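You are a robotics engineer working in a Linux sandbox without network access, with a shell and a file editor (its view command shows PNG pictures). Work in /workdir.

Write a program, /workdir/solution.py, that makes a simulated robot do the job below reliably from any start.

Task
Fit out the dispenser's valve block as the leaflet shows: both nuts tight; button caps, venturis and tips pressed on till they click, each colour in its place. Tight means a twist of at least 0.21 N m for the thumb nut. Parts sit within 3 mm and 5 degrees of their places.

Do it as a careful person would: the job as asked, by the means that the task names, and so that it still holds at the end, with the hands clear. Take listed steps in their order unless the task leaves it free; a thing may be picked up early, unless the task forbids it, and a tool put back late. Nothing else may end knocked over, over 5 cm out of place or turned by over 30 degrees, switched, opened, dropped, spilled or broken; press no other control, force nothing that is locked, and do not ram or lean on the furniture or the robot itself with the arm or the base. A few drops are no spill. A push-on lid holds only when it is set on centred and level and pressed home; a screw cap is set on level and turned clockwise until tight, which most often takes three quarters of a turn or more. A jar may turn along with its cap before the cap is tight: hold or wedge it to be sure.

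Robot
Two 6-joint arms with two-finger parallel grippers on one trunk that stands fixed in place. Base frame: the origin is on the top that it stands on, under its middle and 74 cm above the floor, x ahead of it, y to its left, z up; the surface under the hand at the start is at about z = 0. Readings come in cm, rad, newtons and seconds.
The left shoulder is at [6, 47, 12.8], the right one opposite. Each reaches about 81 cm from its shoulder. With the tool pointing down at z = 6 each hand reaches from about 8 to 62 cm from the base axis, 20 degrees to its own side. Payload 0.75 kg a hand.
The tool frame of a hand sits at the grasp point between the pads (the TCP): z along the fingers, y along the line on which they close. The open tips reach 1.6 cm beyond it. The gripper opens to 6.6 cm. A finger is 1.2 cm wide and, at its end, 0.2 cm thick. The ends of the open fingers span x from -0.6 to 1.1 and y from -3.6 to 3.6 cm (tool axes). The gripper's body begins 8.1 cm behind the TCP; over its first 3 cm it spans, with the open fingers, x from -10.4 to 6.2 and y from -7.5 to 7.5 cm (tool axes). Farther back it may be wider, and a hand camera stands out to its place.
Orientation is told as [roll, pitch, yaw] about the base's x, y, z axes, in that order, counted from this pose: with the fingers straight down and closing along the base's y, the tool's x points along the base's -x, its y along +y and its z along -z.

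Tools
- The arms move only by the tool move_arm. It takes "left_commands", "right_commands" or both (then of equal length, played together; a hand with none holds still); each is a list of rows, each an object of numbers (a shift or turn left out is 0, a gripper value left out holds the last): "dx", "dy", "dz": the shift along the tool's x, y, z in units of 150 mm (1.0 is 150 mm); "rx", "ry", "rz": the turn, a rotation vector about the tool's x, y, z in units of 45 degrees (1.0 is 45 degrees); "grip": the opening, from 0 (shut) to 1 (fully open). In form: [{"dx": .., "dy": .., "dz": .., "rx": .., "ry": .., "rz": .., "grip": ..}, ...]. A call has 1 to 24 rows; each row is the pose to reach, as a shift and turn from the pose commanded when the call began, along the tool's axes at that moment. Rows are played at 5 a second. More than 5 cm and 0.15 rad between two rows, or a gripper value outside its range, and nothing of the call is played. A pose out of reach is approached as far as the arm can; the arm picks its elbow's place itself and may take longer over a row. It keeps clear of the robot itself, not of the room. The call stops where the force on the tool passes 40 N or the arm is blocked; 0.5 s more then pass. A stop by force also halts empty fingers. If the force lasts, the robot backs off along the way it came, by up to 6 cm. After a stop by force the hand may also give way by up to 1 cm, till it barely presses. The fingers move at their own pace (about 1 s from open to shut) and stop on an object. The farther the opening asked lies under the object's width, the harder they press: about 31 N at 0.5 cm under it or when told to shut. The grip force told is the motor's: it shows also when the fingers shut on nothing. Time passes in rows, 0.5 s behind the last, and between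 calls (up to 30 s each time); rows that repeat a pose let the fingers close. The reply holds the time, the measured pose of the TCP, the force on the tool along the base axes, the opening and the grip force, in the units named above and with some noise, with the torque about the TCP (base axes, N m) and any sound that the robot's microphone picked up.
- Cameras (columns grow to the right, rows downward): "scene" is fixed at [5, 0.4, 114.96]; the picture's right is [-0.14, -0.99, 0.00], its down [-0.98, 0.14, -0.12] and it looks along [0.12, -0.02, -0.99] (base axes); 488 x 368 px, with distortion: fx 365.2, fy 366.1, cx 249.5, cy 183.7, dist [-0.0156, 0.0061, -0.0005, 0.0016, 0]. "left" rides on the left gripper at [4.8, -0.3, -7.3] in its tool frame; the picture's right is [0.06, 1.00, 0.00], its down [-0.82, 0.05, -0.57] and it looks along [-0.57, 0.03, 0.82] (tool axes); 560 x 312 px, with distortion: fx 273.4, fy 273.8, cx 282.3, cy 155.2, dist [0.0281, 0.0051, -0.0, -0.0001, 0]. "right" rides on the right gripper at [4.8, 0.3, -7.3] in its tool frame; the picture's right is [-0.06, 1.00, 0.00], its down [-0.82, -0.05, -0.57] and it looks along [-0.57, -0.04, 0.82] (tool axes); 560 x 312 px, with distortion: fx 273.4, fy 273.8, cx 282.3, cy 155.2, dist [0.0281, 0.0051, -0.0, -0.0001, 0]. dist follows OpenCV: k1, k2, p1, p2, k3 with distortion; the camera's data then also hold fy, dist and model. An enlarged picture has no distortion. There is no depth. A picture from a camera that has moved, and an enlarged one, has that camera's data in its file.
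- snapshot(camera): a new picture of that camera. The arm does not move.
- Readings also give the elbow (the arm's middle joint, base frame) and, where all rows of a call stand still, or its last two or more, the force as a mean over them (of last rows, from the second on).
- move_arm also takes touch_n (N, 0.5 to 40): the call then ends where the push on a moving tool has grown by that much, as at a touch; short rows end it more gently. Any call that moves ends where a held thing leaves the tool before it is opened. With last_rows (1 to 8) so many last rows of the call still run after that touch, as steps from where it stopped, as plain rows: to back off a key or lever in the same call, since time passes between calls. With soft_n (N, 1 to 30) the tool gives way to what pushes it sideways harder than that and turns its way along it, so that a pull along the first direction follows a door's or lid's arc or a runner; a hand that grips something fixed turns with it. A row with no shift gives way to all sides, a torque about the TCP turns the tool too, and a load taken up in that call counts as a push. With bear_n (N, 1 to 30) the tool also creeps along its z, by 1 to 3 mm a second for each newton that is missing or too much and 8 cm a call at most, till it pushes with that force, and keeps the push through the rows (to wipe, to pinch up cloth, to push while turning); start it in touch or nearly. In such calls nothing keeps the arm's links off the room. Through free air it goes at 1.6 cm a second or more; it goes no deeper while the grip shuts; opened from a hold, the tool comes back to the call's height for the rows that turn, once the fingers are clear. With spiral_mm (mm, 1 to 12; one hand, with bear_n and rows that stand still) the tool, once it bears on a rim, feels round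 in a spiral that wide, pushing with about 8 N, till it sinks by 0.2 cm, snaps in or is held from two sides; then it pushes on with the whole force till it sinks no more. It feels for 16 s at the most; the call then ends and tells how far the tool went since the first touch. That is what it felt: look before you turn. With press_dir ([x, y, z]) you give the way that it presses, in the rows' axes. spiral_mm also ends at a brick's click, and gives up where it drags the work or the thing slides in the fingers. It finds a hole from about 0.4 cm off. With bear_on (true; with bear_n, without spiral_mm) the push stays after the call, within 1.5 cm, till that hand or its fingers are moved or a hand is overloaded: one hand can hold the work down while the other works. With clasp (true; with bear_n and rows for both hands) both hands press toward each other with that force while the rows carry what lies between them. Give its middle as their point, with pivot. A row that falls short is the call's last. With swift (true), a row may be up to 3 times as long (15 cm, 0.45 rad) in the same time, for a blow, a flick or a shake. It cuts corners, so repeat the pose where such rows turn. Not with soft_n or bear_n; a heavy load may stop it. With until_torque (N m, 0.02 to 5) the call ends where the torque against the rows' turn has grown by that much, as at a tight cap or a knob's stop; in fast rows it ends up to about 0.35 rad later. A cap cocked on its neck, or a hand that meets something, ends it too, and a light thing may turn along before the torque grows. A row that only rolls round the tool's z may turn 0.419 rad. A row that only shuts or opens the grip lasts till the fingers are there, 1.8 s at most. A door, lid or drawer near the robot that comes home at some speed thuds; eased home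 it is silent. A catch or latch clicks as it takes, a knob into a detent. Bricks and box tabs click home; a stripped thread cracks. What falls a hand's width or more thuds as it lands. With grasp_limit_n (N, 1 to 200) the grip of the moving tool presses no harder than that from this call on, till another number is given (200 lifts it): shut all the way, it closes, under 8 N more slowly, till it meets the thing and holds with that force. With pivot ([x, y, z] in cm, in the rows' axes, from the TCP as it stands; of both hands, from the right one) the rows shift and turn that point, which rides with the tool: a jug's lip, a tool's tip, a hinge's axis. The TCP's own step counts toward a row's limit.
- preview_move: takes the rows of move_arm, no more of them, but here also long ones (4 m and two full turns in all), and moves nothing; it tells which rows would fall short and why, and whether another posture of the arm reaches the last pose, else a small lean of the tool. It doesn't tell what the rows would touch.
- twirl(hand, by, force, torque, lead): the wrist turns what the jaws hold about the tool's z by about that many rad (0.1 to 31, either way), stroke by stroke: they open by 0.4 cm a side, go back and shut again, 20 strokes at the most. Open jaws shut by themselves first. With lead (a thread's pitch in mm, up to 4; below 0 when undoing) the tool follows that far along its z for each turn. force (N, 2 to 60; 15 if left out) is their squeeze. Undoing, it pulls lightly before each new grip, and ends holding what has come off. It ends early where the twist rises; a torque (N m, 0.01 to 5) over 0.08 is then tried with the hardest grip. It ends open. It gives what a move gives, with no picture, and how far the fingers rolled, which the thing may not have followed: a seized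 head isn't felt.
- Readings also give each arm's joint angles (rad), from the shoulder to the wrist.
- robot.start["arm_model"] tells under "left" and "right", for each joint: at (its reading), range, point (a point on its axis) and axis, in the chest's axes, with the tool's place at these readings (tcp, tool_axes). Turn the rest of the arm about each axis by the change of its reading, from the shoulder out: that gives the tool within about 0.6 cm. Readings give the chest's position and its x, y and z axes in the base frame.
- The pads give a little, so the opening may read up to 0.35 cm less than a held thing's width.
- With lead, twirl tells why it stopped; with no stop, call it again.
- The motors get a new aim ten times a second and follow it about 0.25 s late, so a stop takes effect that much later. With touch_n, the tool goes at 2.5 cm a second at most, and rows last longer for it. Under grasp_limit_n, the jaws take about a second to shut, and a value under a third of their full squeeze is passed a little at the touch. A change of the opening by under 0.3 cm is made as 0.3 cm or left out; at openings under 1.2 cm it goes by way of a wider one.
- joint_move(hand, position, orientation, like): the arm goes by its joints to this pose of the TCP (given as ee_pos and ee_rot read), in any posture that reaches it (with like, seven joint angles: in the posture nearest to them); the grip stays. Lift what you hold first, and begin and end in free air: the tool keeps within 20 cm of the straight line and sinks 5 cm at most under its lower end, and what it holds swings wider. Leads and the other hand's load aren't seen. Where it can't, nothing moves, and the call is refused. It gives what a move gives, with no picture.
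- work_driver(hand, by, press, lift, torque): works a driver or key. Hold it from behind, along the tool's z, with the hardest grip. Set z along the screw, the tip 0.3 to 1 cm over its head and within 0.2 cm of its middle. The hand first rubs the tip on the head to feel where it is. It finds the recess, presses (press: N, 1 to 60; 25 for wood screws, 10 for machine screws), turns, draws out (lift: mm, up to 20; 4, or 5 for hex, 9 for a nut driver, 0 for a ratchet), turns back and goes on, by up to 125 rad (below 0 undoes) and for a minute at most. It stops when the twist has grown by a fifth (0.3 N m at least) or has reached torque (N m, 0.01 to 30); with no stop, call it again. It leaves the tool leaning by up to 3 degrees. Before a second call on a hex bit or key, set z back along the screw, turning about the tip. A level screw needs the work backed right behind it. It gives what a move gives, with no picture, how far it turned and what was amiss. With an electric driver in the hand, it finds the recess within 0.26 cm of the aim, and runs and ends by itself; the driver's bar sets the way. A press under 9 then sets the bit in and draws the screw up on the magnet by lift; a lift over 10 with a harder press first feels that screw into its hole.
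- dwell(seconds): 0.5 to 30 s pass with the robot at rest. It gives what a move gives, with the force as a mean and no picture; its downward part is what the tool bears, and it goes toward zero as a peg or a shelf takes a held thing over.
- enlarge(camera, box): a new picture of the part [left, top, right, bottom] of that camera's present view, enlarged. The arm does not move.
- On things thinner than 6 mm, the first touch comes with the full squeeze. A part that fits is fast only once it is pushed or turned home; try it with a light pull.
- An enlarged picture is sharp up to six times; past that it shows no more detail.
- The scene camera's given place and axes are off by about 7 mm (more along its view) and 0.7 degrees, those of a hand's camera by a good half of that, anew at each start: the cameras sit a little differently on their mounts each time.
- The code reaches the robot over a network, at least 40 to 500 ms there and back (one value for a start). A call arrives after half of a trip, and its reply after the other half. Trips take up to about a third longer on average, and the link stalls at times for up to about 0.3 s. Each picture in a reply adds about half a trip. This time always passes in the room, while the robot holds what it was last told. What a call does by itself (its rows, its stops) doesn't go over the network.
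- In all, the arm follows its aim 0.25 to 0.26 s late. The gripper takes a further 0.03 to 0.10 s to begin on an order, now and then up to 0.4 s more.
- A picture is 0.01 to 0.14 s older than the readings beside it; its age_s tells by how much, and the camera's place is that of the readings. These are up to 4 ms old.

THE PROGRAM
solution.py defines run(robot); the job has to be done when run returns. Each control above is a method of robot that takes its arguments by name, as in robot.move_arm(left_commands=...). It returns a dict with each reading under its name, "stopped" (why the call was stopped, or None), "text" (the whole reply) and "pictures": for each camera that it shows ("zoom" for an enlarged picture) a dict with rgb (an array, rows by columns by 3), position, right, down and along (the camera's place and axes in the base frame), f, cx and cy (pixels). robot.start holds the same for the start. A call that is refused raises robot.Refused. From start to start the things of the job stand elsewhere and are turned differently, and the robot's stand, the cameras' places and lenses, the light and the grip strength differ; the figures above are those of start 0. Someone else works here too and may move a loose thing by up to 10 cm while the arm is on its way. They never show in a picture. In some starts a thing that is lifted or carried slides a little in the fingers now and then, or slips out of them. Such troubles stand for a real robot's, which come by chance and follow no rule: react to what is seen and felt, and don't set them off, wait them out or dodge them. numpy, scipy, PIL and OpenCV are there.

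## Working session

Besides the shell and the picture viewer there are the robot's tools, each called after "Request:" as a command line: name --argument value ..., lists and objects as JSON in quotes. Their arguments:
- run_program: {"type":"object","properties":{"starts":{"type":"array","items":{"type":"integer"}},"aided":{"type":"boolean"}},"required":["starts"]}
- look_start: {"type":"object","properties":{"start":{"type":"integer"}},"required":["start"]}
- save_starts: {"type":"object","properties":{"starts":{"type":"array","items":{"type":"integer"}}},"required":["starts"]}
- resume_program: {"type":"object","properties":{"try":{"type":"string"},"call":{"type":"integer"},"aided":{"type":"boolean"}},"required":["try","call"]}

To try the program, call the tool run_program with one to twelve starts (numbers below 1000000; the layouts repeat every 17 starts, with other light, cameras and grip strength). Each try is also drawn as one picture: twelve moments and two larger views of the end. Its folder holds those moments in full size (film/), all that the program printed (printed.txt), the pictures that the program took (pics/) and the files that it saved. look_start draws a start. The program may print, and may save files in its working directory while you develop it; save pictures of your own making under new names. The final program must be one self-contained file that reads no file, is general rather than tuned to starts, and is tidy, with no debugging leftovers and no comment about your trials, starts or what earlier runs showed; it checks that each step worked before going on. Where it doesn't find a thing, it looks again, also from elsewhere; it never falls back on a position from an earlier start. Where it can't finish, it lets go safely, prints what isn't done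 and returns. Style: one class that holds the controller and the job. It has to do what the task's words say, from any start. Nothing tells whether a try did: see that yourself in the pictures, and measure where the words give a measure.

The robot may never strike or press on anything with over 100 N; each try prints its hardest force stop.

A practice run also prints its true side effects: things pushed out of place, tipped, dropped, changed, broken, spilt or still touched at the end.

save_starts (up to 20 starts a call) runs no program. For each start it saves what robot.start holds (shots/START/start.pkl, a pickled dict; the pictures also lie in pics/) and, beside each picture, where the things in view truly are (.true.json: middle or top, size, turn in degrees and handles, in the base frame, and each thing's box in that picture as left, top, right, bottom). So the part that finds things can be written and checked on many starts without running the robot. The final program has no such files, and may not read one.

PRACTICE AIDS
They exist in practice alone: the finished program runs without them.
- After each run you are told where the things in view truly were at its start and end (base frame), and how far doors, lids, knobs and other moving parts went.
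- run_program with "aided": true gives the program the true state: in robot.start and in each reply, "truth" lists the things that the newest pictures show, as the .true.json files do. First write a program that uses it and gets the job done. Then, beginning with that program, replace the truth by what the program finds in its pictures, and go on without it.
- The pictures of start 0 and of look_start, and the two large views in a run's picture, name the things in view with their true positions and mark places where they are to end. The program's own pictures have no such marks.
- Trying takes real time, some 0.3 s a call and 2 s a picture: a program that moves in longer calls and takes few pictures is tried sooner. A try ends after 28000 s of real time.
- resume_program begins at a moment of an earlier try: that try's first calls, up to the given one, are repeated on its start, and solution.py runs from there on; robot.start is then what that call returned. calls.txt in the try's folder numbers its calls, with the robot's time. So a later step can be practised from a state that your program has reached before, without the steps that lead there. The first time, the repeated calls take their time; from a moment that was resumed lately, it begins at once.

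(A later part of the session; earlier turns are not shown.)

```bash
cd /workdir; cat dev/parts/30_see.py
```

```text
    # ---------------------------------------------------------------- seeing

    def shoot(self, hand, box=(0, 0) + PICTURE):
        """An undistorted picture, with the readings that belong to it."""
        picture = self.call('enlarge', camera=hand, box=[float(v) for v in box])['pictures']['zoom']
        shot = SimpleNamespace(hand=hand, rgb=picture['rgb'], f=picture['f'], width=self.width(hand),
                               centre=np.array([picture['cx'], picture['cy']]),
                               reading=self.joints(hand) - self.offset[hand])
        return self.develop(shot)

    def zoom(self, hand, point, times=2.0):
        """An enlarged picture round a point."""
        camera = SimpleNamespace(camera=self.tool(hand) @ self.mount[hand], **self.lens[hand])
        half = np.array(PICTURE) / 2 / times
        centre = np.clip(project(camera, [point])[0], half, PICTURE - half)
        return self.shoot(hand, np.r_[centre - half, centre + half])

    def develop(self, shot):
        """Give a picture its true camera pose and mark the pixels that the fingers leave free."""
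        shot.tool = forward(shot.hand, shot.reading + self.offset[shot.hand])
        shot.camera = shot.tool @ self.mount[shot.hand]
        shot.tone = cv2.GaussianBlur(shot.rgb.astype(np.float32), (0, 0), 0.8)
        shot.free = self.past_fingers(shot)
        return shot

    @staticmethod
    def past_fingers(shot):
        mask = np.ones(PICTURE[::-1], np.uint8)
        for side in (1, -1):
            corners = apply(shot.tool, finger(shot.width, side, np.array([1.63, -4.0, -4.8])))
            hull = cv2.convexHull(project(shot, corners).round().astype(np.int32))
            cv2.fillPoly(mask, [hull], 0)
            cv2.polylines(mask, [hull], True, 0, int(shot.f / 60) + 3)
        return mask > 0

    @staticmethod
    def edges(shot, form, frame, others=(), spacing=5):
        """The edge points of a shape that the picture should show: places, pixels and normals."""
        eye = shot.camera[:3, 3]
        local_eye = apply(inverse(frame), [eye])[0]
        local, ways = outline(form, local_eye, spacing * norm(local_eye) / shot.f)
        points = apply(frame, local)
        pixels = project(shot, points)
        seen = ((pixels > 3) & (pixels < np.subtract(PICTURE, 4))).all(1)
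        seen &= apply(inverse(shot.camera), points)[:, 2] > 2
        seen[seen] = shot.free[pixels[seen, 1].astype(int), pixels[seen, 0].astype(int)]
        for body, place in [(form, frame), *others]:
            back = inverse(place)
            seen[seen] = ~hidden(body, apply(back, points[seen]), apply(back, [eye])[0])
        along = project(shot, points[seen] + 0.01 * ways[seen] @ frame[:3, :3].T) - pixels[seen]
        normals = along[:, ::-1] * (1, -1) / (norm(along)[:, None] + 1e-12)
        return points[seen], pixels[seen], normals

    @staticmethod
    def nearest_edge(shot, pixels, normals, scale):
        """How far along each normal the likeliest edge lies, and how clear it is (0 to 1)."""
        reach = int(2 * scale) + 2
        steps = np.arange(-reach - 1, reach + 2)
        strip = 0
        for aside in (-1.5, 0, 1.5):
            at = (pixels + aside * normals[:, ::-1] * (1, -1))[:, None] + normals[:, None] * steps[:, None]
            strip = strip + cv2.remap(shot.tone, at.astype(np.float32), None, cv2.INTER_LINEAR,
                                      borderMode=cv2.BORDER_REPLICATE) / 3
        slope = norm(strip[:, 2:] - strip[:, :-2]) / (strip.mean((1, 2))[:, None] + 20)
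        before, here, after, steps = slope[:, :-2], slope[:, 1:-1], slope[:, 2:], steps[2:-2]
        merit = ((here > before) & (here >= after)) * here / (here + 0.15)
        pick = np.arange(len(slope)), (merit * np.exp(-(steps / scale) ** 2 / 2.9)).argmax(1)
        before, here, after = before[pick], here[pick], after[pick]
        offset = steps[pick[1]] + (before - after) / np.minimum(2 * (before - 2 * here + after), -1e-6)
        found = merit[pick] > 0
        return np.where(found, offset, 0), found * here ** 2 / (here ** 2 + 0.04 ** 2)

    def fit(self, shots, form, frame, spread, axes=None, scales=(5, 3.5, 2.5, 1.7, 1.2, 1), others=()):
        """Move a shape till its edges lie on those of the pictures.  `spread` tells how far it may
        shift along and turn about `axes`; the score is the share of its edges that were found."""
        axes = pose(frame[:3, 3]) if axes is None else axes
        state, prior = np.zeros(6), np.diag(1 / np.square(spread))
        result = SimpleNamespace(frame=frame, score=0.0, count=0, information=prior)
        for scale in scales:
            rows = []
            for shot in shots:
                points, pixels, normals = self.edges(shot, form, result.frame, others)
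                if len(points):
                    seen = apply(inverse(shot.camera), points)
                    pull = np.c_[normals, -(normals * seen[:, :2]).sum(1) / seen[:, 2]]
                    pull = pull * shot.f / seen[:, 2:] @ shot.camera[:3, :3].T @ axes[:3, :3]
                    lever = apply(inverse(axes), points) - state[:3]
                    rows.append(np.c_[pull, np.cross(lever, pull),
                                      np.transpose(self.nearest_edge(shot, pixels, normals, scale))])
            if sum(map(len, rows)) < 12:
                return result
            slopes, offsets, clear = np.split(np.vstack(rows), [6, 7], axis=1)
            step = np.zeros(6)
            for _ in range(6):
                misses = offsets - slopes @ step[:, None]
                weighted = slopes * clear / (1 + (2 * misses / scale) ** 2) ** 2 / scale ** 2
                information = weighted.T @ slopes + prior
                step = np.linalg.solve(information, weighted.T @ offsets[:, 0] - prior @ state)
            state = twist(pose(state[:3] + step[:3], step[3:]) @ pose(turn=state[3:]))
            result = SimpleNamespace(frame=axes @ pose(state[:3], state[3:]) @ inverse(axes) @ frame,
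                                     score=np.mean(clear * (np.abs(misses) < scale)),
                                     count=len(slopes), information=information)
        return result

    @staticmethod
    def from_above(shot, image, corner, size, cell, height):
        """Lay a picture onto a level grid (rows along y, columns along x); unseen cells are 0."""
        grid = pose((*corner, height)) @ np.diag([cell, cell, 1, 1])
        lens = np.array([[shot.f, 0, shot.centre[0]], [0, shot.f, shot.centre[1]], [0, 0, 1]])
        warp = lens @ (inverse(shot.camera) @ grid)[:3, [0, 1, 3]]
        flat = cv2.warpPerspective(np.float32(image), warp, size,
                                   flags=cv2.INTER_LINEAR | cv2.WARP_INVERSE_MAP)
        columns, rows = np.meshgrid(np.arange(size[0]), np.arange(size[1]))
        flat[warp[2, 0] * columns + warp[2, 1] * rows + warp[2, 2] < 2] = 0
        return flat

    def search(self, shots, form, guess, level, span, turns=(0,), rises=(0,)):
        """Likely poses of a large shape, up to `span` from a guess, by the run of its edges."""
        cell, half = 0.15, 150
        slack = int(span / cell)
        corner, size = guess[:2, 3] - (half + slack) * cell, (2 * (half + slack),) * 2
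        field, views = 0, 0
        for shot in shots:
            tone = self.from_above(shot, np.log(shot.tone + 20), corner, size, cell, level)
            free = self.from_above(shot, shot.free, corner, size, cell, level)
            free = (cv2.erode(free, np.ones((5, 5))) > 0.99)[..., None]
            gx, gy = (cv2.Sobel(tone, cv2.CV_32F, *order) / 4 for order in ((1, 0), (0, 1)))
            xx, xy, yy = (cv2.transform(a * b, np.ones((1, 3))) for a, b in ((gx, gx), (gx, gy), (gy, gy)))
            field = field + np.dstack([xx - yy, 2 * xy]) * free / (xx + yy + 0.08 ** 2)[..., None]
            views = views + free
        field = cv2.GaussianBlur(np.float32(field / np.maximum(views, 1)), (0, 0), 1.5)
        eye, found = shots[0].camera[:3, 3] if len(shots) == 1 else guess[:3, 3] + (0, 0, 1000), []
        for turn, rise in itertools.product(turns, rises):
            frame = lifted(guess, rise) @ spin(2, turn)
            local_eye = apply(inverse(frame), [eye])[0]
            local, ways = outline(form, local_eye, 0.4)
            seen = ~hidden(form, local, local_eye)
            flat = [eye[:2] + (points - eye)[:, :2] * (level - eye[2]) / (points - eye)[:, 2:]
                    for points in (apply(frame, local[seen] + k * ways[seen]) for k in (0, 0.01))]
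            angle = 2 * np.arctan2(*(flat[1] - flat[0]).T[::-1])
            cells = np.clip(((flat[0] - guess[:2, 3]) / cell).round().astype(int) + half, 0, 2 * half - 1)
            pattern = np.zeros((2 * half, 2 * half, 2), np.float32)
            pattern[cells[:, 1], cells[:, 0]] = -np.c_[np.cos(angle), np.sin(angle)]
            match = cv2.matchTemplate(field, pattern, cv2.TM_CCORR)
            for _ in range(3):
                _, best, _, at = cv2.minMaxLoc(match)
                found.append((best, pose((*(np.array(at) - slack) * cell, 0)) @ frame))
                cv2.circle(match, at, int(2 / cell), 0, -1)
        return [frame for _, frame in sorted(found, key=lambda item: -item[0])]

    # ---------------------------------------------------------------- calibration

    def find_block(self, shot, guess, span, turns=(0,), rises=(0,), tries=2):
        """The block's pose as this picture alone gives it."""
        guesses = self.search([shot], BLOCK, guess, BLOCK_HEIGHT + 1, span, turns, rises)[:tries]
        fits = [self.fit([shot], BLOCK, frame, (3, 3, 3, 0.1, 0.1, 0.1), scales=(6, 4, 3, 2, 1.5, 1, 1))
                for frame in guesses]
        return max(fits, key=lambda found: (found.score - 0.5) * found.count)

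    def note(self, shot, found):
        """Keep a sighting of the block: its pose in the camera's frame and how sure that is."""
        lever = np.eye(6)
        lever[:3, 3:] = np.cross(np.eye(3), shot.camera[:3, 3] - found.frame[:3, 3]).T
        doubt = lever @ np.linalg.inv(found.information) @ lever.T * 2
        doubt += np.diag(np.square([0.03, 0.03, 0.03, 0.001, 0.001, 0.001]))
        self.sightings.append((shot.hand, shot.reading, inverse(found.frame) @ shot.camera,
                               np.linalg.inv(np.linalg.cholesky(doubt))))

    def calibrate(self):
        """Joint offsets, camera mounts and the block's pose that explain all sightings best."""
        def unpack(x):
            return (pose((x[0], x[1], x[2]), (0, 0, x[3])), dict(zip(SIDE, x[4:16].reshape(2, 6))),
                    {hand: self.given[hand] @ pose(*part)
                     for hand, part in zip(SIDE, x[16:].reshape(2, 2, 3))})

        def misses(x):
            block, offset, mount = unpack(x)
            out = [(x - usual) / spread]
            for hand in {sighting[0] for sighting in self.sightings}:
                readings, seen, whiten = map(np.array, zip(*[
                    sighting[1:] for sighting in self.sightings if sighting[0] == hand]))
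                seen, meant = block @ seen, forward(hand, readings + offset[hand]) @ mount[hand]
                miss = np.c_[(meant - seen)[:, :3, 3], twist(meant @ inverse(seen))[:, 3:]]
                miss = np.einsum('nij,nj->ni', whiten, miss)
                out.append((miss / (1 + (norm(miss)[:, None] / 6) ** 2) ** 0.25).ravel())
            return np.concatenate(out)

        usual = np.r_[self.block[:2, 3], BLOCK_HEIGHT, twist(self.block)[5], np.zeros(24)]
        spread = np.r_[50, 50, 0.1, 1, [0.012, 0.012, 0.012, 0.04, 0.04, 0.04] * 2,
                       [0.4, 0.4, 0.4, 0.007, 0.007, 0.007] * 2]
        self.block, self.offset, self.mount = unpack(least_squares(misses, usual, x_scale=spread).x)

    def sight_block(self, hand, view, guess, *search, least=0.65):
        """Look for the block from a tool pose, and learn from what shows."""
        if view is None or not self.travel(hand, view.tool, exact=True):
            return None
        shot = self.shoot(hand)
        found = self.find_block(shot, guess, *search)
        return (shot, found) if found.score > least and found.count > 200 else None

    def locate_block(self):
        """Look over the middle of the table till the block shows."""
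        for hand, place in (('right', (26, 0)), ('right', (18, -6)), ('left', (24, 8)),
                            ('right', (34, -10)), ('left', (34, 12))):
            self.make_way(hand)
            view = self.vantage(hand, np.array([*place, 4.0]), 32, lengthwise=(0, 1, 0))
            seen = self.sight_block(hand, view, pose((*place, BLOCK_HEIGHT)), 18,
                                    np.arange(-0.42, 0.43, 0.06), (-1.2, 0, 1.2), 8)
            if seen:
                self.block = pose((*seen[1].frame[:2, 3], BLOCK_HEIGHT), (0, 0, twist(seen[1].frame)[5]))
                return True
        return False

    def learn(self, hand):
        """Look at the block from many sides, to learn where it is and how this arm truly stands."""
        side, count = SIDE[hand], 0
        self.make_way(hand)
        views = ((0, 31, 0, None), (0, 33, 0.2, 0), (4, 22, 0.25, -0.4), (6, 19, 0.3, -1), (6, 17, 0.4, -2),
                 (2, 18, 0.7, -1.4), (-4, 19, 0.6, -1.3), (8, 17, 0.7, -0.3), (9, 17, 0.4, 0.7),
                 (9, 18, 0.3, 2.0), (10, 17, 0.5, 3.1), (9, 15, 0.05, 0.5))
        for along, distance, slant, bearing in views:
            if count and distance > 30:
                continue
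            point = apply(self.block, [(-2, along * side, 1)])[0]
            view = self.vantage(hand, point, distance, slant, bearing and bearing * side,
                                None if count else self.block[:3, 1])
            search = (((9, (-0.06, 0, 0.06), (-1.2, 0, 1.2), 8), (3, (-0.05, 0, 0.05), (-0.7, 0.7), 3), (2,))
                      [min(count, 1) + (count > 4)])
            seen = self.sight_block(hand, view, self.block, *search)
            if seen:
                self.note(*seen)
                self.calibrate()
                self.balance(self.develop(seen[0]))
                count += 1
        return count >= 6

    def sweep(self, hand, cells, distance, slant):
        """Pictures from above that between them show these points of the table."""
        shots, left = [], np.ones(len(cells), bool)
        near = norm(cells[:, None] - cells[None]) < distance / 2.9
        while left.any():
            self.make_way(hand)
            way = norm(cells - self.tool(hand)[:3, 3])
            best = np.argmax(np.where(left, (near & left).sum(1) - 0.25 * way, -np.inf))
            view = self.vantage(hand, cells[near[best] & left].mean(0), distance, slant)
            left[best] = False
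            if view and self.travel(hand, view.tool, True, OPEN):
                shots.append(self.shoot(hand))
                left &= ~self.shows(shots[-1], cells)
            else:
                left &= ~near[best]
        return shots

    def shows(self, shot, points):
        """Which of these points lie well inside a picture, seen steeply and past the block."""
        eye = shot.camera[:3, 3]
        inside = cv2.erode(shot.free.astype(np.uint8), np.ones((31, 31)), borderValue=0)
        column, row = cell_of(project(shot, points))
        steep = norm((points - eye)[:, :2]) < 1.0 * eye[2]
        local = apply(inverse(self.block), np.vstack([points, eye]))
        return (inside[row, column] > 0) & steep & ~hidden(BLOCK, local[:-1], local[-1])

    def make_way(self, hand):
        """Take the other arm to its own side."""
        other = OTHER[hand]
        if norm(self.tool(other)[:3, 3] - PARK[other][:3, 3]) > 3:
            self.travel(other, PARK[other])
```

```bash
cd /workdir; cat dev/parts/40_find.py
```

```text
    # ---------------------------------------------------------------- finding the parts

    def balance(self, shot):
        """Take the block's top as grey, for this camera's colours."""
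        spots = [(x, y, 0) for x in (-8, -5.3, -1.6, 4.4) for y in (-13, -6.6, 0, 6.6, 13)]
        column, row = cell_of(project(shot, apply(self.block, spots)))
        samples = shot.tone[row, column]
        self.greys[shot.hand] += list(samples[shot.free[row, column] & (samples.max(1) < 245)])

    @staticmethod
    def covered(shot, solids):
        """The pixels that these obstacles take up."""
        groups = []
        for body in solids:
            points = np.maximum(surface(body), (-np.inf, -np.inf, 0))
            groups.append(project(shot, points[apply(inverse(shot.camera), points)[:, 2] > 1]))
        return fill(np.zeros(PICTURE[::-1], np.uint8), groups) > 0

    def sort_pixels(self, shot):
        """Mark the pixels that look onto the table or a board, and those of each colour."""
        grey = np.median([sample / sample.mean() for sample in self.greys[shot.hand]], 0)
        hue, saturation, value = cv2.split(cv2.cvtColor(np.float32(shot.tone / grey), cv2.COLOR_RGB2HSV))
        boards = [crate(frame, BOARD_BODY) for frame in self.boards]
        wood = self.covered(shot, [solid(lifted(body.frame, body.half[2]), body.half * (1, 1, 0))
                                   for body in boards])
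        shot.open = shot.free & ~self.covered(shot, self.scenery() + bodies(self.those('loose', 'plate')))
        table = shot.open & ~self.covered(shot, boards)
        ratio = np.ones_like(shot.tone)
        for region in (table, shot.open & wood):
            if region.sum() > 50:
                usual = np.median(shot.tone[region], 0) + 1
                like = np.float32(region & (np.abs(np.log((shot.tone + 1) / usual)).max(2) < 0.35))
                window = (int(6 * shot.f / shot.camera[2, 3]),) * 2
                ground = ((cv2.blur(shot.tone * like[..., None], window) + 0.05 * usual)
                          / (cv2.blur(like, window)[..., None] + 0.05))
                ratio[region] = (shot.tone / ground)[region]
        warmth = np.clip(ratio[..., 0] / (ratio[..., 2] + 1e-3), 1, 1.3)
        shot.plain = table | shot.open & wood
        shot.masks, scale = {}, shot.f / shot.camera[2, 3]
        near_wood = cv2.dilate(np.uint8(self.covered(shot, boards)), disc(0.35 * scale)) > 0
        for colour, (centre, spread, least, most) in HUES.items():
            off = np.abs((hue - centre + 180) % 360 - 180)
            core = (off < spread) & (saturation > least) & (saturation <= most) & (value * saturation > 12)
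            rim = (off < spread + 5) & (saturation > (0.4 if colour == 'blue' else 0.6 * least))
            rim &= ~(near_wood & (np.abs(hue - 32) < 14)) & (value * saturation > 10)
            core = cv2.morphologyEx(np.uint8(core), cv2.MORPH_OPEN, disc(0.12 * scale))
            shot.masks[colour] = (core | cv2.dilate(core, disc(0.5 * scale)) & rim) > 0
        shot.masks['rings'] = (np.abs((hue + 180) % 360 - 183) < 16) & (saturation > 0.2)
        shot.masks['pale'] = (ratio.max(2) > 1.2) & (saturation < 0.24) & (ratio.min(2) > 0.9)
        shot.masks['black'] = np.where(wood, ratio[..., 0] < 0.66, ratio[..., 2] / warmth ** 1.5 < 0.5) & (
            value * saturation < 0.3 * value + 5)

    def evidence(self, shot, colour):
        """1 where a part of this colour shows, -1 where none does, 0 where none could."""
        if not hasattr(shot, 'masks'):
            self.sort_pixels(shot)
            shot.evidence = {}
        if colour not in shot.evidence:
            scale = shot.f / shot.camera[2, 3]
            mask = np.uint8(shot.masks[colour] & (shot.open if colour in HUES else shot.plain))
            mask = cv2.morphologyEx(mask, cv2.MORPH_OPEN, disc(0.08 * scale))
            if colour == 'black':
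                mask |= cv2.dilate(mask, disc(1.1 * scale)) & shot.masks['rings'] & shot.plain
            mask = cv2.morphologyEx(mask, cv2.MORPH_CLOSE, disc(0.2 * scale))
            for contour in cv2.findContours(mask, cv2.RETR_LIST, cv2.CHAIN_APPROX_SIMPLE)[0]:
                if cv2.contourArea(contour) < 9 * scale ** 2:
                    cv2.fillPoly(mask, [contour], 1)
            shot.evidence[colour] = np.float32(np.where(mask, 1, -1.0 * shot.plain))
        return shot.evidence[colour]

    def match(self, shot, part, frame, reach):
        """Slide a part's silhouette over the evidence by up to `reach` pixels.  Gives its pose, how
        well the picture agrees with it (up to 1), and the share of it that could show."""
        groups = hulls(shot, FACES[part.kind], frame)
        size = np.ptp(groups.reshape(-1, 2), axis=0)
        if size.max() > 600:
            return frame, 0.0, 0.0
        border = 0.12 * size.min() + 2
        low = np.floor(groups.min((0, 1)) - border - 1).astype(int)
        width, height = (size + 2 * border + 4).astype(int)
        inside = fill(np.zeros((height, width), np.uint8), groups - low)
        around = cv2.dilate(inside, disc(border)) - inside
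        move = np.float32([[1, 0, reach - low[0]], [0, 1, reach - low[1]]])
        patch = cv2.warpAffine(self.evidence(shot, part.colour), move, (width + 2 * reach, height + 2 * reach))
        gain = cv2.matchTemplate(patch, np.float32(inside) - 0.3 * np.float32(around), cv2.TM_CCORR)
        column, row = cv2.minMaxLoc(gain)[3]
        patch = patch[row:row + height, column:column + width]
        hit, miss = ((patch == sign)[inside > 0].sum() for sign in (1, -1))
        spill, shown = (patch == 1)[around > 0].sum(), (hit + miss) / (inside.sum() + 1)
        centre = middle(part.kind, frame)
        pixel = project(shot, [centre])[0] + (column - reach, row - reach)
        frame = pose(on_level(shot, pixel, centre[2]) - centre) @ frame
        return frame, hit / (hit + miss + spill + 1) * self.marked(shot, part.kind, frame), shown

    @staticmethod
    def marked(shot, kind, frame):
        """1 if a venturi's red rings or a nut's brass bush show where they should, down to 0.5."""
        if kind not in MARKS:
            return 1.0
        points = np.vstack([circle(*ring) for ring in MARKS[kind]])
        points = points[~hidden(FORMS[kind], points, apply(inverse(frame), [shot.camera[:3, 3]])[0])]
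        column, row = cell_of(project(shot, apply(frame, points)))
        red, _, blue = shot.tone[row, column][shot.free[row, column]].T
        return 0.5 + min(np.mean(red > 1.3 * blue + 8), 0.5) if len(red) > 3 else 0.75

    def levels(self, place, doubt=0.7):
        """The heights of what may lie under a place."""
        gap = gaps(np.r_[place[:2], -0.5], [crate(frame, np.multiply(BOARD_BODY, (1, 1, 0)) + [[0, 0, -9], [0, 0, 9]])
                                            for frame in self.boards])
        return [0.0] * bool(gap > -doubt) + [BOARD_BODY[1][2]] * bool(gap < doubt)

    def explain(self, shot, part, pixel, reach):
        """The resting poses in which a part might explain a blob, each with its merit."""
        found = []
        for level in (0.0, BOARD_BODY[1][2]):
            place = on_level(shot, pixel, level + 1) - (0, 0, 1)
            if level in self.levels(place, 1.2):
                for tilt, odds in zip((0, np.pi / 2, np.pi), STANCES[part.kind]):
                    for heading in np.arange(24 if tilt == np.pi / 2 else odds > 0) * np.pi / 12:
                        frame = resting(part.kind, place, tilt, heading)
                        frame, agreement, shown = self.match(shot, part, frame, reach)
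                        found.append((agreement * odds * shown ** 0.3, frame))
        return found

    def spot(self, shot, near=None, within=5.0):
        """The loose parts that a picture shows, if asked only those near a place."""
        found = []
        for colour in ('pale', 'black', *HUES):
            _, _, stats, centres = cv2.connectedComponentsWithStats(np.uint8(self.evidence(shot, colour) > 0))
            for (*_, width, height, area), pixel in zip(stats[1:], centres[1:]):
                place = on_level(shot, pixel, 1.0)
                ray = place - shot.camera[:3, 3]
                scale = shot.f / (ray @ shot.camera[:3, 2])
                if (not 1.0 < area / scale ** 2 < 45 or norm(ray[:2]) > -1.6 * ray[2] or not self.on_bench(place)
                        or near is not None and norm((place - near)[:2]) > within):
                    continue
                reach = int(max(0.6 * scale, (max(width, height) - 4 * scale) / 2))
                parts = [new_part(kind, colour) for kind in COLOURS if colour in COLOURS[kind]]
                for part in parts:
                    part.merit, part.frame = max(self.explain(shot, part, pixel, reach),
                                                 key=lambda item: item[0], default=(0, None))
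                found.append(max(parts, key=lambda part: part.merit))
        return [part for part in found if part.merit > 0.55]

    def on_bench(self, place):
        x, y, _ = apply(inverse(self.block), [place])[0]
        return place[0] > -4 and x < BENCH[0] - 2.5 and abs(y) < BENCH[1] - 2

    def gather(self, shots):
        """The loose parts that these pictures agree on, the surest first."""
        found = [part for shot in shots for part in self.spot(shot)]
        for part in found:
            votes = np.array([self.match(shot, part, part.frame, 3)[1:] for shot in shots
                              if norm((shot.camera - part.frame)[:2, 3]) < 1.6 * shot.camera[2, 3]] + [(0, 0)])
            part.merit = (votes[:, 0] @ votes[:, 1] ** 2 + 0.1 * part.merit) / (votes[:, 1] @ votes[:, 1] + 0.2)
            part.merit *= likelihood(part.kind, part.frame)
        kept = []
        for part in sorted(found, key=lambda part: -part.merit):
            if part.merit > 0.45 and gaps(centre_of(part), bodies(kept)) > 0.6 * RADIUS[part.kind]:
                kept.append(part)
        return kept

    def find_large(self, shots, form, guess, level):
        """The pose of a board, the plate or the leaflet, looked for round a guess."""
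        shots = [shot for shot in shots if self.shows(shot, apply(guess, np.outer((-12, 0, 12), (0, 1, 0)))).any()]
        guesses = self.search(shots, form, guess, level, 12, np.arange(-0.4, 0.41, 0.04))[:4] if shots else []
        fits = [self.fit(shots, form, frame, (2, 2, 0.05, 0.003, 0.003, 0.1), scales=(5, 3.5, 2.5, 2))
                for frame in guesses]
        best = max(fits, key=lambda found: found.score, default=None)
        return best.frame if best and best.score > 0.7 and best.count > 80 else None

    def find_fixtures(self, shots):
        """Look in these pictures for whichever of the boards, the leaflet and the plate is not known."""
        def beside(*place):
            return self.block @ pose(np.subtract(place, (0, 0, BLOCK_HEIGHT)))

        for side in SIDE.values():
            guess = beside(5.6, 32.4 * side, 0)
            if all(norm(frame[:3, 3] - guess[:3, 3]) > 20 for frame in self.boards):
                frame = self.find_large(shots, BOARD, guess, BOARD_BODY[1][2])
                self.boards += [] if frame is None else [frame]
        if self.leaflet is None:
            self.leaflet = self.find_large(shots, LEAFLET, beside(23, 0, 0), 0)
        for level in (REST_HEIGHT, 0):
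            if not self.those('loose', 'plate') + self.those('seated', 'plate'):
                frame = self.find_large(shots, PLATE, beside(13.5, 0, level), level + LENGTH['plate'])
                self.parts += [] if frame is None else [new_part('plate', 'slate', frame, 1.0)]
                self.rests = frame if self.rests is None and level else self.rests

    def table_cells(self, hand):
        """Points all over this arm's half of the bench."""
        cells = np.array([(x, y * SIDE[hand], 1.0) for x in np.arange(0, 67, 3) for y in np.arange(0, 62, 3)])
        easel = crate(self.block, ((24, -20, -5), (60, 20, 0)))
        return cells[(gaps(cells, self.scenery() + [easel]) > 0.5) & [self.on_bench(cell) for cell in cells]]

    def survey(self, distance=32, slant=0.1, place=(0, 0), radius=np.inf):
        """Look over the bench, or the part of it round a place, for all that stands and lies there."""
        shots = []
        for hand in sorted(SIDE, key=lambda hand: -abs(self.tool(hand)[1, 3] - PARK[hand][1, 3])):
            cells = self.table_cells(hand)
            shots += self.sweep(hand, cells[norm(cells[:, :2] - place[:2]) < radius], distance, slant)
        self.find_fixtures(shots)
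        self.revise(shots)
```

```bash
cd /workdir; cat dev/parts/45_close.py dev/parts/50_plan.py
```

```text
    # ---------------------------------------------------------------- looking closely

    def occluders(self, without=None):
        """The shapes that may hide something, each with its pose."""
        parts = [part for part in self.those('seated') + self.those('loose') if part is not without]
        return ([(BLOCK, self.block)] + [(BOARD, frame) for frame in self.boards]
                + [(FORMS[part.kind], part.frame) for part in parts])

    def close_ups(self, hand, part, frame):
        """A whole picture and, of a small part, an enlarged one."""
        shots = [self.shoot(hand)]
        return shots if part.kind == 'plate' else shots + [self.zoom(hand, middle(part.kind, frame), 1.7)]

    @staticmethod
    def pixels(shot, length):
        """About how many pixels a length on the table takes up."""
        return int(length * shot.f / shot.camera[2, 3])

    def settle(self, shots, part, frame, rises=(0, 0.3, -0.3)):
        """Refine the pose of a part that rests on something, whose height may be a little off."""
        best = None
        for rise in rises:
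            found = self.fit(shots, FORMS[part.kind], lifted(frame, rise), (0.5, 0.5, 0.08, 0.01, 0.01, 0.2),
                             pose(middle(part.kind, frame)), (8, 6, 4, 3, 2, 1.5), self.occluders(part))
            best = found if best is None or found.score > best.score + 0.05 else best
            if best.score > 0.82:
                break
        return best

    @staticmethod
    def wrong_way_round(shot, frame):
        """Whether the end of a cap that faces the camera belies its pose: only one end has a bore."""
        eye = apply(inverse(frame), [shot.camera[:3, 3]])[0]
        end = LENGTH['cap'] * (eye[2] > 0)
        if abs(eye[2] - end) < 0.35 * norm(eye - (0, 0, end)):
            return False
        tones = [np.median(shot.tone[tuple(cell_of(project(shot, apply(frame, circle(r, end))))[::-1])].max(1))
                 for r in (0.22, 0.7)]
        return (tones[0] < 0.8 * tones[1]) == (end > 0)

    def guesses(self, shot, part):
        """Poses from which to look for a part: as it is thought to be, and as else it might rest."""
        frames, found = [part.frame], []
        if part.kind != 'plate' and centre_of(part)[2] < BLOCK_HEIGHT:
            found = self.explain(shot, part, project(shot, [centre_of(part)])[0], self.pixels(shot, 0.8))
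        for merit, frame in sorted(found, key=lambda item: -item[0]):
            if merit > 0.7 * max(item[0] for item in found) and len(frames) < 4 and not any(
                    abs(frame[:3, 2] @ other[:3, 2]) > 0.9
                    and norm(middle(part.kind, frame) - middle(part.kind, other)) < 0.5 for other in frames):
                frames.append(frame)
        frames += [flipped(part.kind, frame, shot.camera[:3, 3]) for frame in frames]
        return [turned(part.kind, frame, angle) for frame in frames if likelihood(part.kind, frame)
                for angle in ((0, 0.15, -0.15) if lies(frame) else (0, 0.26, -0.26) if part.kind == 'nut' else (0,))]

    def identify(self, shots, part, least=0.68):
        """Refine the pose of a loose part, whichever way it rests; False if it doesn't show there."""
        def judge(guess):
            found = self.settle(shots, part, guess, (0,))
            sound = (found.count > 25 and likelihood(part.kind, guess)
                     and gaps(apply(found.frame, skin(part.kind)), boards).min() > -0.5)
            found.merit = found.score * self.marked(shots[0], part.kind, found.frame) if sound else 0
            return found

        boards, eye = [crate(frame, BOARD_BODY) for frame in self.boards], shots[0].camera[:3, 3]
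        guesses = self.guesses(shots[0], part)
        best = max(map(judge, guesses), key=lambda found: found.merit)
        for shift in circle(0.4, 0, 6):
            if best.merit < 0.75 and len(shots) > 1:
                best = max(best, *map(judge, pose(shift) @ guesses[:3]), key=lambda found: found.merit)
        best, other = sorted((best, judge(flipped(part.kind, best.frame, eye))), key=lambda found: -found.merit)
        if not best.merit or best.score < least:
            return False
        part.frame = (other if part.kind == 'cap' and self.wrong_way_round(shots[-1], best.frame) else best).frame
        return True

    def revise(self, shots):
        """Bring what is known of the small loose parts into line with new pictures."""
        for part in self.those('loose'):
            votes = [self.match(shot, part, part.frame, self.pixels(shot, 0.8))
                     for shot in shots if part.kind != 'plate' and self.shows(shot, [centre_of(part)])[0]]
            frame, part.agreement, _ = max((vote for vote in votes if vote[2] > 0.7), key=lambda vote: vote[1],
                                           default=(part.frame, np.inf, 0))
            if part.agreement < 0.35:
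                part.state = 'gone'
            elif norm((frame - part.frame)[:3, 3]) > 0.3:
                part.frame, part.examined = frame, False
        for new in self.gather(shots):
            rivals = [part for part in self.those('loose')
                      if gaps(centre_of(new), bodies([part])) < 0.6 * RADIUS[new.kind]]
            if ((new.merit > 0.65 and not rivals or any(self.shows(shot, [centre_of(new)])[0] for shot in shots))
                    and all(getattr(part, 'agreement', np.inf) < new.merit - 0.05 for part in rivals)):
                for part in rivals:
                    part.state, new.doubts = 'gone', part.doubts
                self.parts.append(new)

    def viewpoint(self, part):
        """The hand and the vantage for a close look at a part.  Caps and nuts are seen at a slant, to
        tell which way up they are; a lying cap is seen from one end."""
        point, axis = centre_of(part), part.frame[:3, 2]
        if part.kind == 'plate':
            views = [(0.1, None, part.frame[:3, 0])]
        elif part.kind == 'cap' and lies(part.frame):
            views = [(0.8, np.arctan2(way[1], way[0])) for way in (axis, -axis)]
        else:
            views = [(0.55 if part.kind in ('cap', 'nut') and not lies(part.frame) else 0.25,)]
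        options, others = [], self.obstacles(part)
        for hand, farther in itertools.product(sorted(SIDE, key=lambda hand: norm(point - SHOULDER[hand])), (0, 4, 9)):
            if all(cost > 1 for cost, _, _ in options):
                distance = (27 if part.kind == 'plate' else 14) + farther
                found = [self.vantage(hand, point, distance, *view, past=others) for view in views]
                options += [(view.cost + 0.1 * farther, hand, view.tool) for view in found if view]
        return min(options, key=lambda option: option[0], default=(0, None, None))[1:]

    def examine(self, part):
        """Look at a loose part and its neighbours from near by, each time from elsewhere.  What doesn't
        show is doubted, and where the part has gone from its place the bench round it is searched."""
        point, (hand, tool) = centre_of(part), self.viewpoint(part)
        part.doubts += 1
        if hand:
            self.make_way(hand)
            if not self.travel(hand, tool, True, OPEN):
                part.doubts -= 0.7
                return
            self.tried[hand].append(tool)
            shots = self.close_ups(hand, part, part.frame)
            self.revise(shots[:1])
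            if gaps(point, bodies(self.those('loose', part.kind))) > 0.3 and self.identify(shots, part, 0.8):
                part.state = 'loose'
            for near in self.those('loose'):
                away = norm((centre_of(near) - point)[:2])
                if near.kind == part.kind and away < 1.5:
                    near.examined = self.identify(shots, near, 0.68 if part.doubts < 2 else 0.6)
                    near.doubts, near.merit = (0, max(near.merit, 0.75)) if near.examined else (part.doubts, near.merit)
                elif near.kind != 'plate' and away < 9 and self.shows(shots[0], [centre_of(near)])[0]:
                    if not near.examined and not self.identify(shots[:1], near, 0.6) and near.merit < 0.7:
                        near.state = 'gone'
        for near in self.those('loose'):
            near.state = 'gone' if near.doubts > 1 + (near.merit > 0.7) else 'loose'
        if part.state == 'gone' and self.lacking(part.kind, part.colour):
            self.survey(place=point, radius=13)

    def lacking(self, kind, colour):
        """Whether fewer such parts are known for sure than the job needs."""
        known = [part for part in self.parts if part.state != 'gone' and part.merit > 0.6
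                 and (part.kind, part.colour) == (kind, colour)]
        return len(known) < COLOURS[kind].count(colour)

    def look_in_hand(self, hand):
        """See how the held part sits between the fingers; the pictures, or None if it doesn't show.
        It is taken to sit much as before, unless it clearly fits better as having slid or turned."""
        part = self.held[hand]
        shots = self.close_ups(hand, part, self.tool(hand) @ part.in_hand)
        tool, eye, before = shots[0].tool, shots[0].camera[:3, 3], shots[0].tool @ part.in_hand
        pads = tool @ pose((PAD_X, 0, HOLDS[part.kind][1]))
        sight = pads @ spin(1, np.arctan2(*-apply(inverse(pads), [eye])[0, [0, 2]]))
        roll = 0.3 if part.kind == 'nut' else 0.02

        def attempt(shift, turn, depth, play):
            frame = sight @ pose((shift, 0, 0), (0, turn, 0)) @ inverse(sight) @ before
            return self.fit(shots, FORMS[part.kind], frame, (0.3, 0.1, depth, 0.02, play, roll), sight,
                            (12, 8, 6, 4, 3, 2, 1.5))

        best = attempt(0, 0, 0.05, 0.02)
        bar = best.score + 0.05
        for shift, turn in ((0, 0), (0.45, 0), (-0.45, 0), (0, 0.25), (0, -0.25), (0, 0.5), (0, -0.5), (0, 1), (0, -1)):
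            if best.score < 0.8:
                found = attempt(shift, turn, 0.3, 0.15)
                if found.score > bar + 0.25 * abs(turn) * (found.score < 0.8):
                    best, bar = found, found.score + 0.02
        if best.score < 0.5:
            return None
        across, _, depth = (middle(part.kind, best.frame) - middle(part.kind, before)) @ sight[:3, :3]
        slid = abs(depth) > 0.4 or abs(across) > 0.2 or part.kind == 'plate'
        ray = middle(part.kind, best.frame) - eye
        part.in_hand = inverse(tool) @ pose(-depth * ray / norm(ray) * (not slid)) @ best.frame
        return shots

    def block_here(self, shot):
        """The block's pose as this picture shows it."""
        part = self.held[shot.hand]
        others = self.occluders()[1:] + ([(FORMS[part.kind], shot.tool @ part.in_hand)] if part else [])
        found = self.fit([shot], BLOCK, self.block, (0.2, 0.2, 0.1, 0.004, 0.004, 0.004), pose(shot.tool[:3, 3]),
                         (6, 4, 3, 2, 1.5, 1), others)
        return found.frame if found.score > 0.45 else self.block

    # ---------------------------------------------------------------- planning

    def seat(self, kind, index):
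        """The pose of a part when it is in its place."""
        if kind == 'plate':
            return self.block @ pose((STUDS[0][0], 0, STUD[1][1]))
        if kind == 'nut':
            return self.block @ pose((*STUDS[index], STUD[1][1] + PLATE_BODY[1][2]))
        if kind == 'cap':
            return self.block @ pose((0, COLUMNS[index], STEM[3][1]))
        x, _, _, top = SOCKETS[kind]
        return self.block @ pose((x, COLUMNS[index], top - ENTRY[kind]))

    def ease(self, hand, part, frames, holds, spans, solids, slack, berth=2.3):
        """For each pose of a part and each grip: the cost and the best tool pose, of all turns about
        the part's axis.  The fingers stand `slack` wider than the part."""
        turns = np.radians(np.arange(0, 1 if part.kind == 'plate' else 360, 15))
        tools = np.array(frames)[:, None, None] @ spin(2, turns) @ holds[:, None]
        lean, skew = np.arccos(np.clip(-tools[..., 2, 2], -1, 1)), np.abs(tools[..., 2, 1])
        cost = np.where((lean < 0.93) & (skew < 0.4), lean ** 2 + 4 * skew ** 2, np.inf)
        able = np.isfinite(cost)
        cost[able] += sum(self.strain(hand, lifted(tools[able], rise), spans[0] + slack, berth)
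                          for rise in (0, 1.5))
        cost += (np.abs(holds[:, 2, 1]) > 0.5)[:, None] + 0.3 * np.abs(np.sin(4 * turns)) * (part.kind == 'nut')
        for span in np.unique(spans):
            able = np.isfinite(cost) & (spans == span)[:, None]
            width = min(span + slack, OPEN)
            cost[able] += np.where(self.room(tools[able], width, solids, most=0.2) > 0.06, 0, np.inf)
            able &= np.isfinite(cost)
            cost[able] += 8 * (0.7 - self.room(lifted(tools[able], 0.6), width, solids, most=0.7)) ** 2
        turning = np.abs(backward(hand, tools[np.isfinite(cost)]) - self.joints(hand))
        cost[np.isfinite(cost)] += 0.05 * turning.max(1, initial=0)
        best = cost.argmin(2)[..., None]
        return np.take_along_axis(cost, best, 2)[..., 0], np.take_along_axis(tools, best[..., None, None], 2)[:, :, 0]

    def free_places(self, solids, towards):
        """A few places on the table with much room round them, on the way to a point."""
        cells = np.array([(x, y, 0.6) for x in np.arange(12, 54, 2) for y in np.arange(-36, 37, 2)])
        merit = gaps(cells, solids, 7.0) - 0.04 * norm(cells - towards)
        places = []
        while len(places) < 5 and merit.max() > 1.5:
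            places.append(cells[merit.argmax()] * (1, 1, 0))
            merit[norm(cells - places[-1]) < 10] = 0
        return places

    def way_out(self, tools, width, solids, slants):
        """For each tool pose: the clearest straight way up, of these slants, and how much room it lacks."""
        ways = np.multiply.outer(np.sin(slants), np.cross(tools[:, :3, 1], (0, 0, 1)))
        ways[..., 2] = np.cos(slants)[:, None]
        shifts = [ways * HOVER / 2] + [ways * HOVER + (0, 0, rise) for rise in (0, 1.5, 3)]
        room = self.room(pose(shifts) @ tools, width, solids, most=0.6)
        lack = np.where(room.min(0) > 0.06, ((0.6 - room) ** 2).sum(0), np.inf) + 0.1 * np.abs(slants)[:, None]
        return ways[lack.argmin(0), np.arange(len(tools))], lack.min(0)

    def ways_to_take(self, hand, part, holds, spans, solids):
        """The best way to take a part in each grip.  In a tight place the fingers open less or reach less
        deep; at the edge of the arm's reach they meet a lying part askew and turn it as they shut."""
        takes = [SimpleNamespace(cost=np.inf) for _ in holds]
        slants = np.array([0, 0.35, -0.35, 0.7, -0.7])[:5 if centre_of(part)[2] < BLOCK_HEIGHT else 1]
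        shallow = pose((0, 0, max(HOLDS[part.kind][1] - 1.3, -0.3)))
        for extra, slack, back, turn in TAKES:
            if extra > min(take.cost for take in takes) + 0.6 or turn and (part.kind == 'nut' or not lies(part.frame)):
                break
            costs, tools = (rows[0] for rows in self.ease(hand, part, [turned(part.kind, part.frame, turn)],
                                                          holds @ shallow if back else holds, spans, solids, slack, -0.5))
            for span in np.unique(spans[np.isfinite(costs)]):
                able, opening = np.flatnonzero(np.isfinite(costs) & (spans == span)), min(span + slack, OPEN)
                for k, way, lack in zip(able, *self.way_out(tools[able], opening, solids, slants)):
                    take = SimpleNamespace(cost=costs[k] + 4 * lack + extra, tool=tools[k], opening=opening, way=way,
                                           turn=turn, span=span)
                    takes[k] = min(takes[k], take, key=lambda take: take.cost)
        return takes

    def stops(self, part, solids, towards):
        """Poses in which a part may be put down on its way."""
        if part.kind == 'plate':
            return [self.rests] if self.rests is not None else [part.frame]
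        ways = [(0, 0)] + [(np.pi / 2, k * np.pi / 4) for k in range(8) if part.frame[2, 2] < 0.7]
        return [resting(part.kind, place, *way) for place in self.free_places(solids, towards) for way in ways]

    def plan(self, part, seating=True):
        """The next move of a part: to a seat, or to a place on the table from which that is easier."""
        holds, spans = grips(part.kind)
        solids, places = self.obstacles(part), self.open_places(part.kind, part.colour)
        if part.state == 'held':
            holds, spans = np.concatenate([[inverse(part.in_hand)], holds]), np.r_[part.span, spans]
            start = {hand: [SimpleNamespace(cost=np.inf if k else 0) for k in range(len(holds))]
                     for hand in SIDE if self.held[hand] is part}
        else:
            start = {hand: self.ways_to_take(hand, part, holds, spans, solids) for hand in SIDE}
        slope = np.arccos(-holds[:, 2, 2].clip(-1, 1))
        fitting = np.where(slope < (0.08 if part.kind == 'nut' else 0.72), 0.5 * slope ** 2, np.inf)
        seats = [self.seat(part.kind, place) for place in places]
        ends = {hand: self.ease(hand, part, seats, holds, spans, solids, SLACKS[1]) for hand in SIDE}
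        end = {hand: (ends[hand][0] + fitting).min(0) for hand in SIDE}

        def cheapest(hand, costs, frames, tools, places):
            costs = costs + [take.cost for take in start[hand]]
            row, k = np.unravel_index(costs.argmin(), costs.shape)
            return SimpleNamespace(hand=hand, cost=costs[row, k], take=start[hand][k], goal=frames[row],
                                   put=tools[row, k], place=places[row] if places else None)

        moves = [cheapest(hand, ends[hand][0] + fitting, seats, ends[hand][1], places) for hand in start if seating]
        ideal = min(end[hand].min() for hand in SIDE)
        if all(move.cost >= ideal + DETOUR + 0.7 for move in moves) and not (
                part.kind == 'plate' and part.state == 'loose'):
            frames = self.stops(part, solids, np.mean(seats, 0)[:3, 3])
            stops = {hand: self.ease(hand, part, frames, holds, spans, solids, SLACKS[0]) for hand in SIDE}
            onward = np.full(len(frames), 30.0)
            for _ in range(3):
                after = {hand: np.minimum(end[hand], DETOUR + (stops[hand][0] + onward[:, None]).min(0))
                         for hand in SIDE}
                onward = np.minimum.reduce([onward] + [(stops[hand][0] + after[hand]).min(1) for hand in SIDE])
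            moves += [cheapest(hand, DETOUR + stops[hand][0] + onward[:, None], frames, stops[hand][1], None)
                      for hand in start]
        return min((move for move in moves if np.isfinite(move.cost)), key=lambda move: move.cost, default=None)

    def open_places(self, kind, colour=None):
        return [place for place, wanted in enumerate(COLOURS[kind])
                if (kind, place) not in self.done and colour in (None, wanted)]

    def within_reach(self, part, solids):
        """Whether either hand could take a part that lay among these obstacles."""
        return any(np.isfinite(take.cost) for hand in SIDE
                   for take in self.ways_to_take(hand, part, *grips(part.kind), solids))
```

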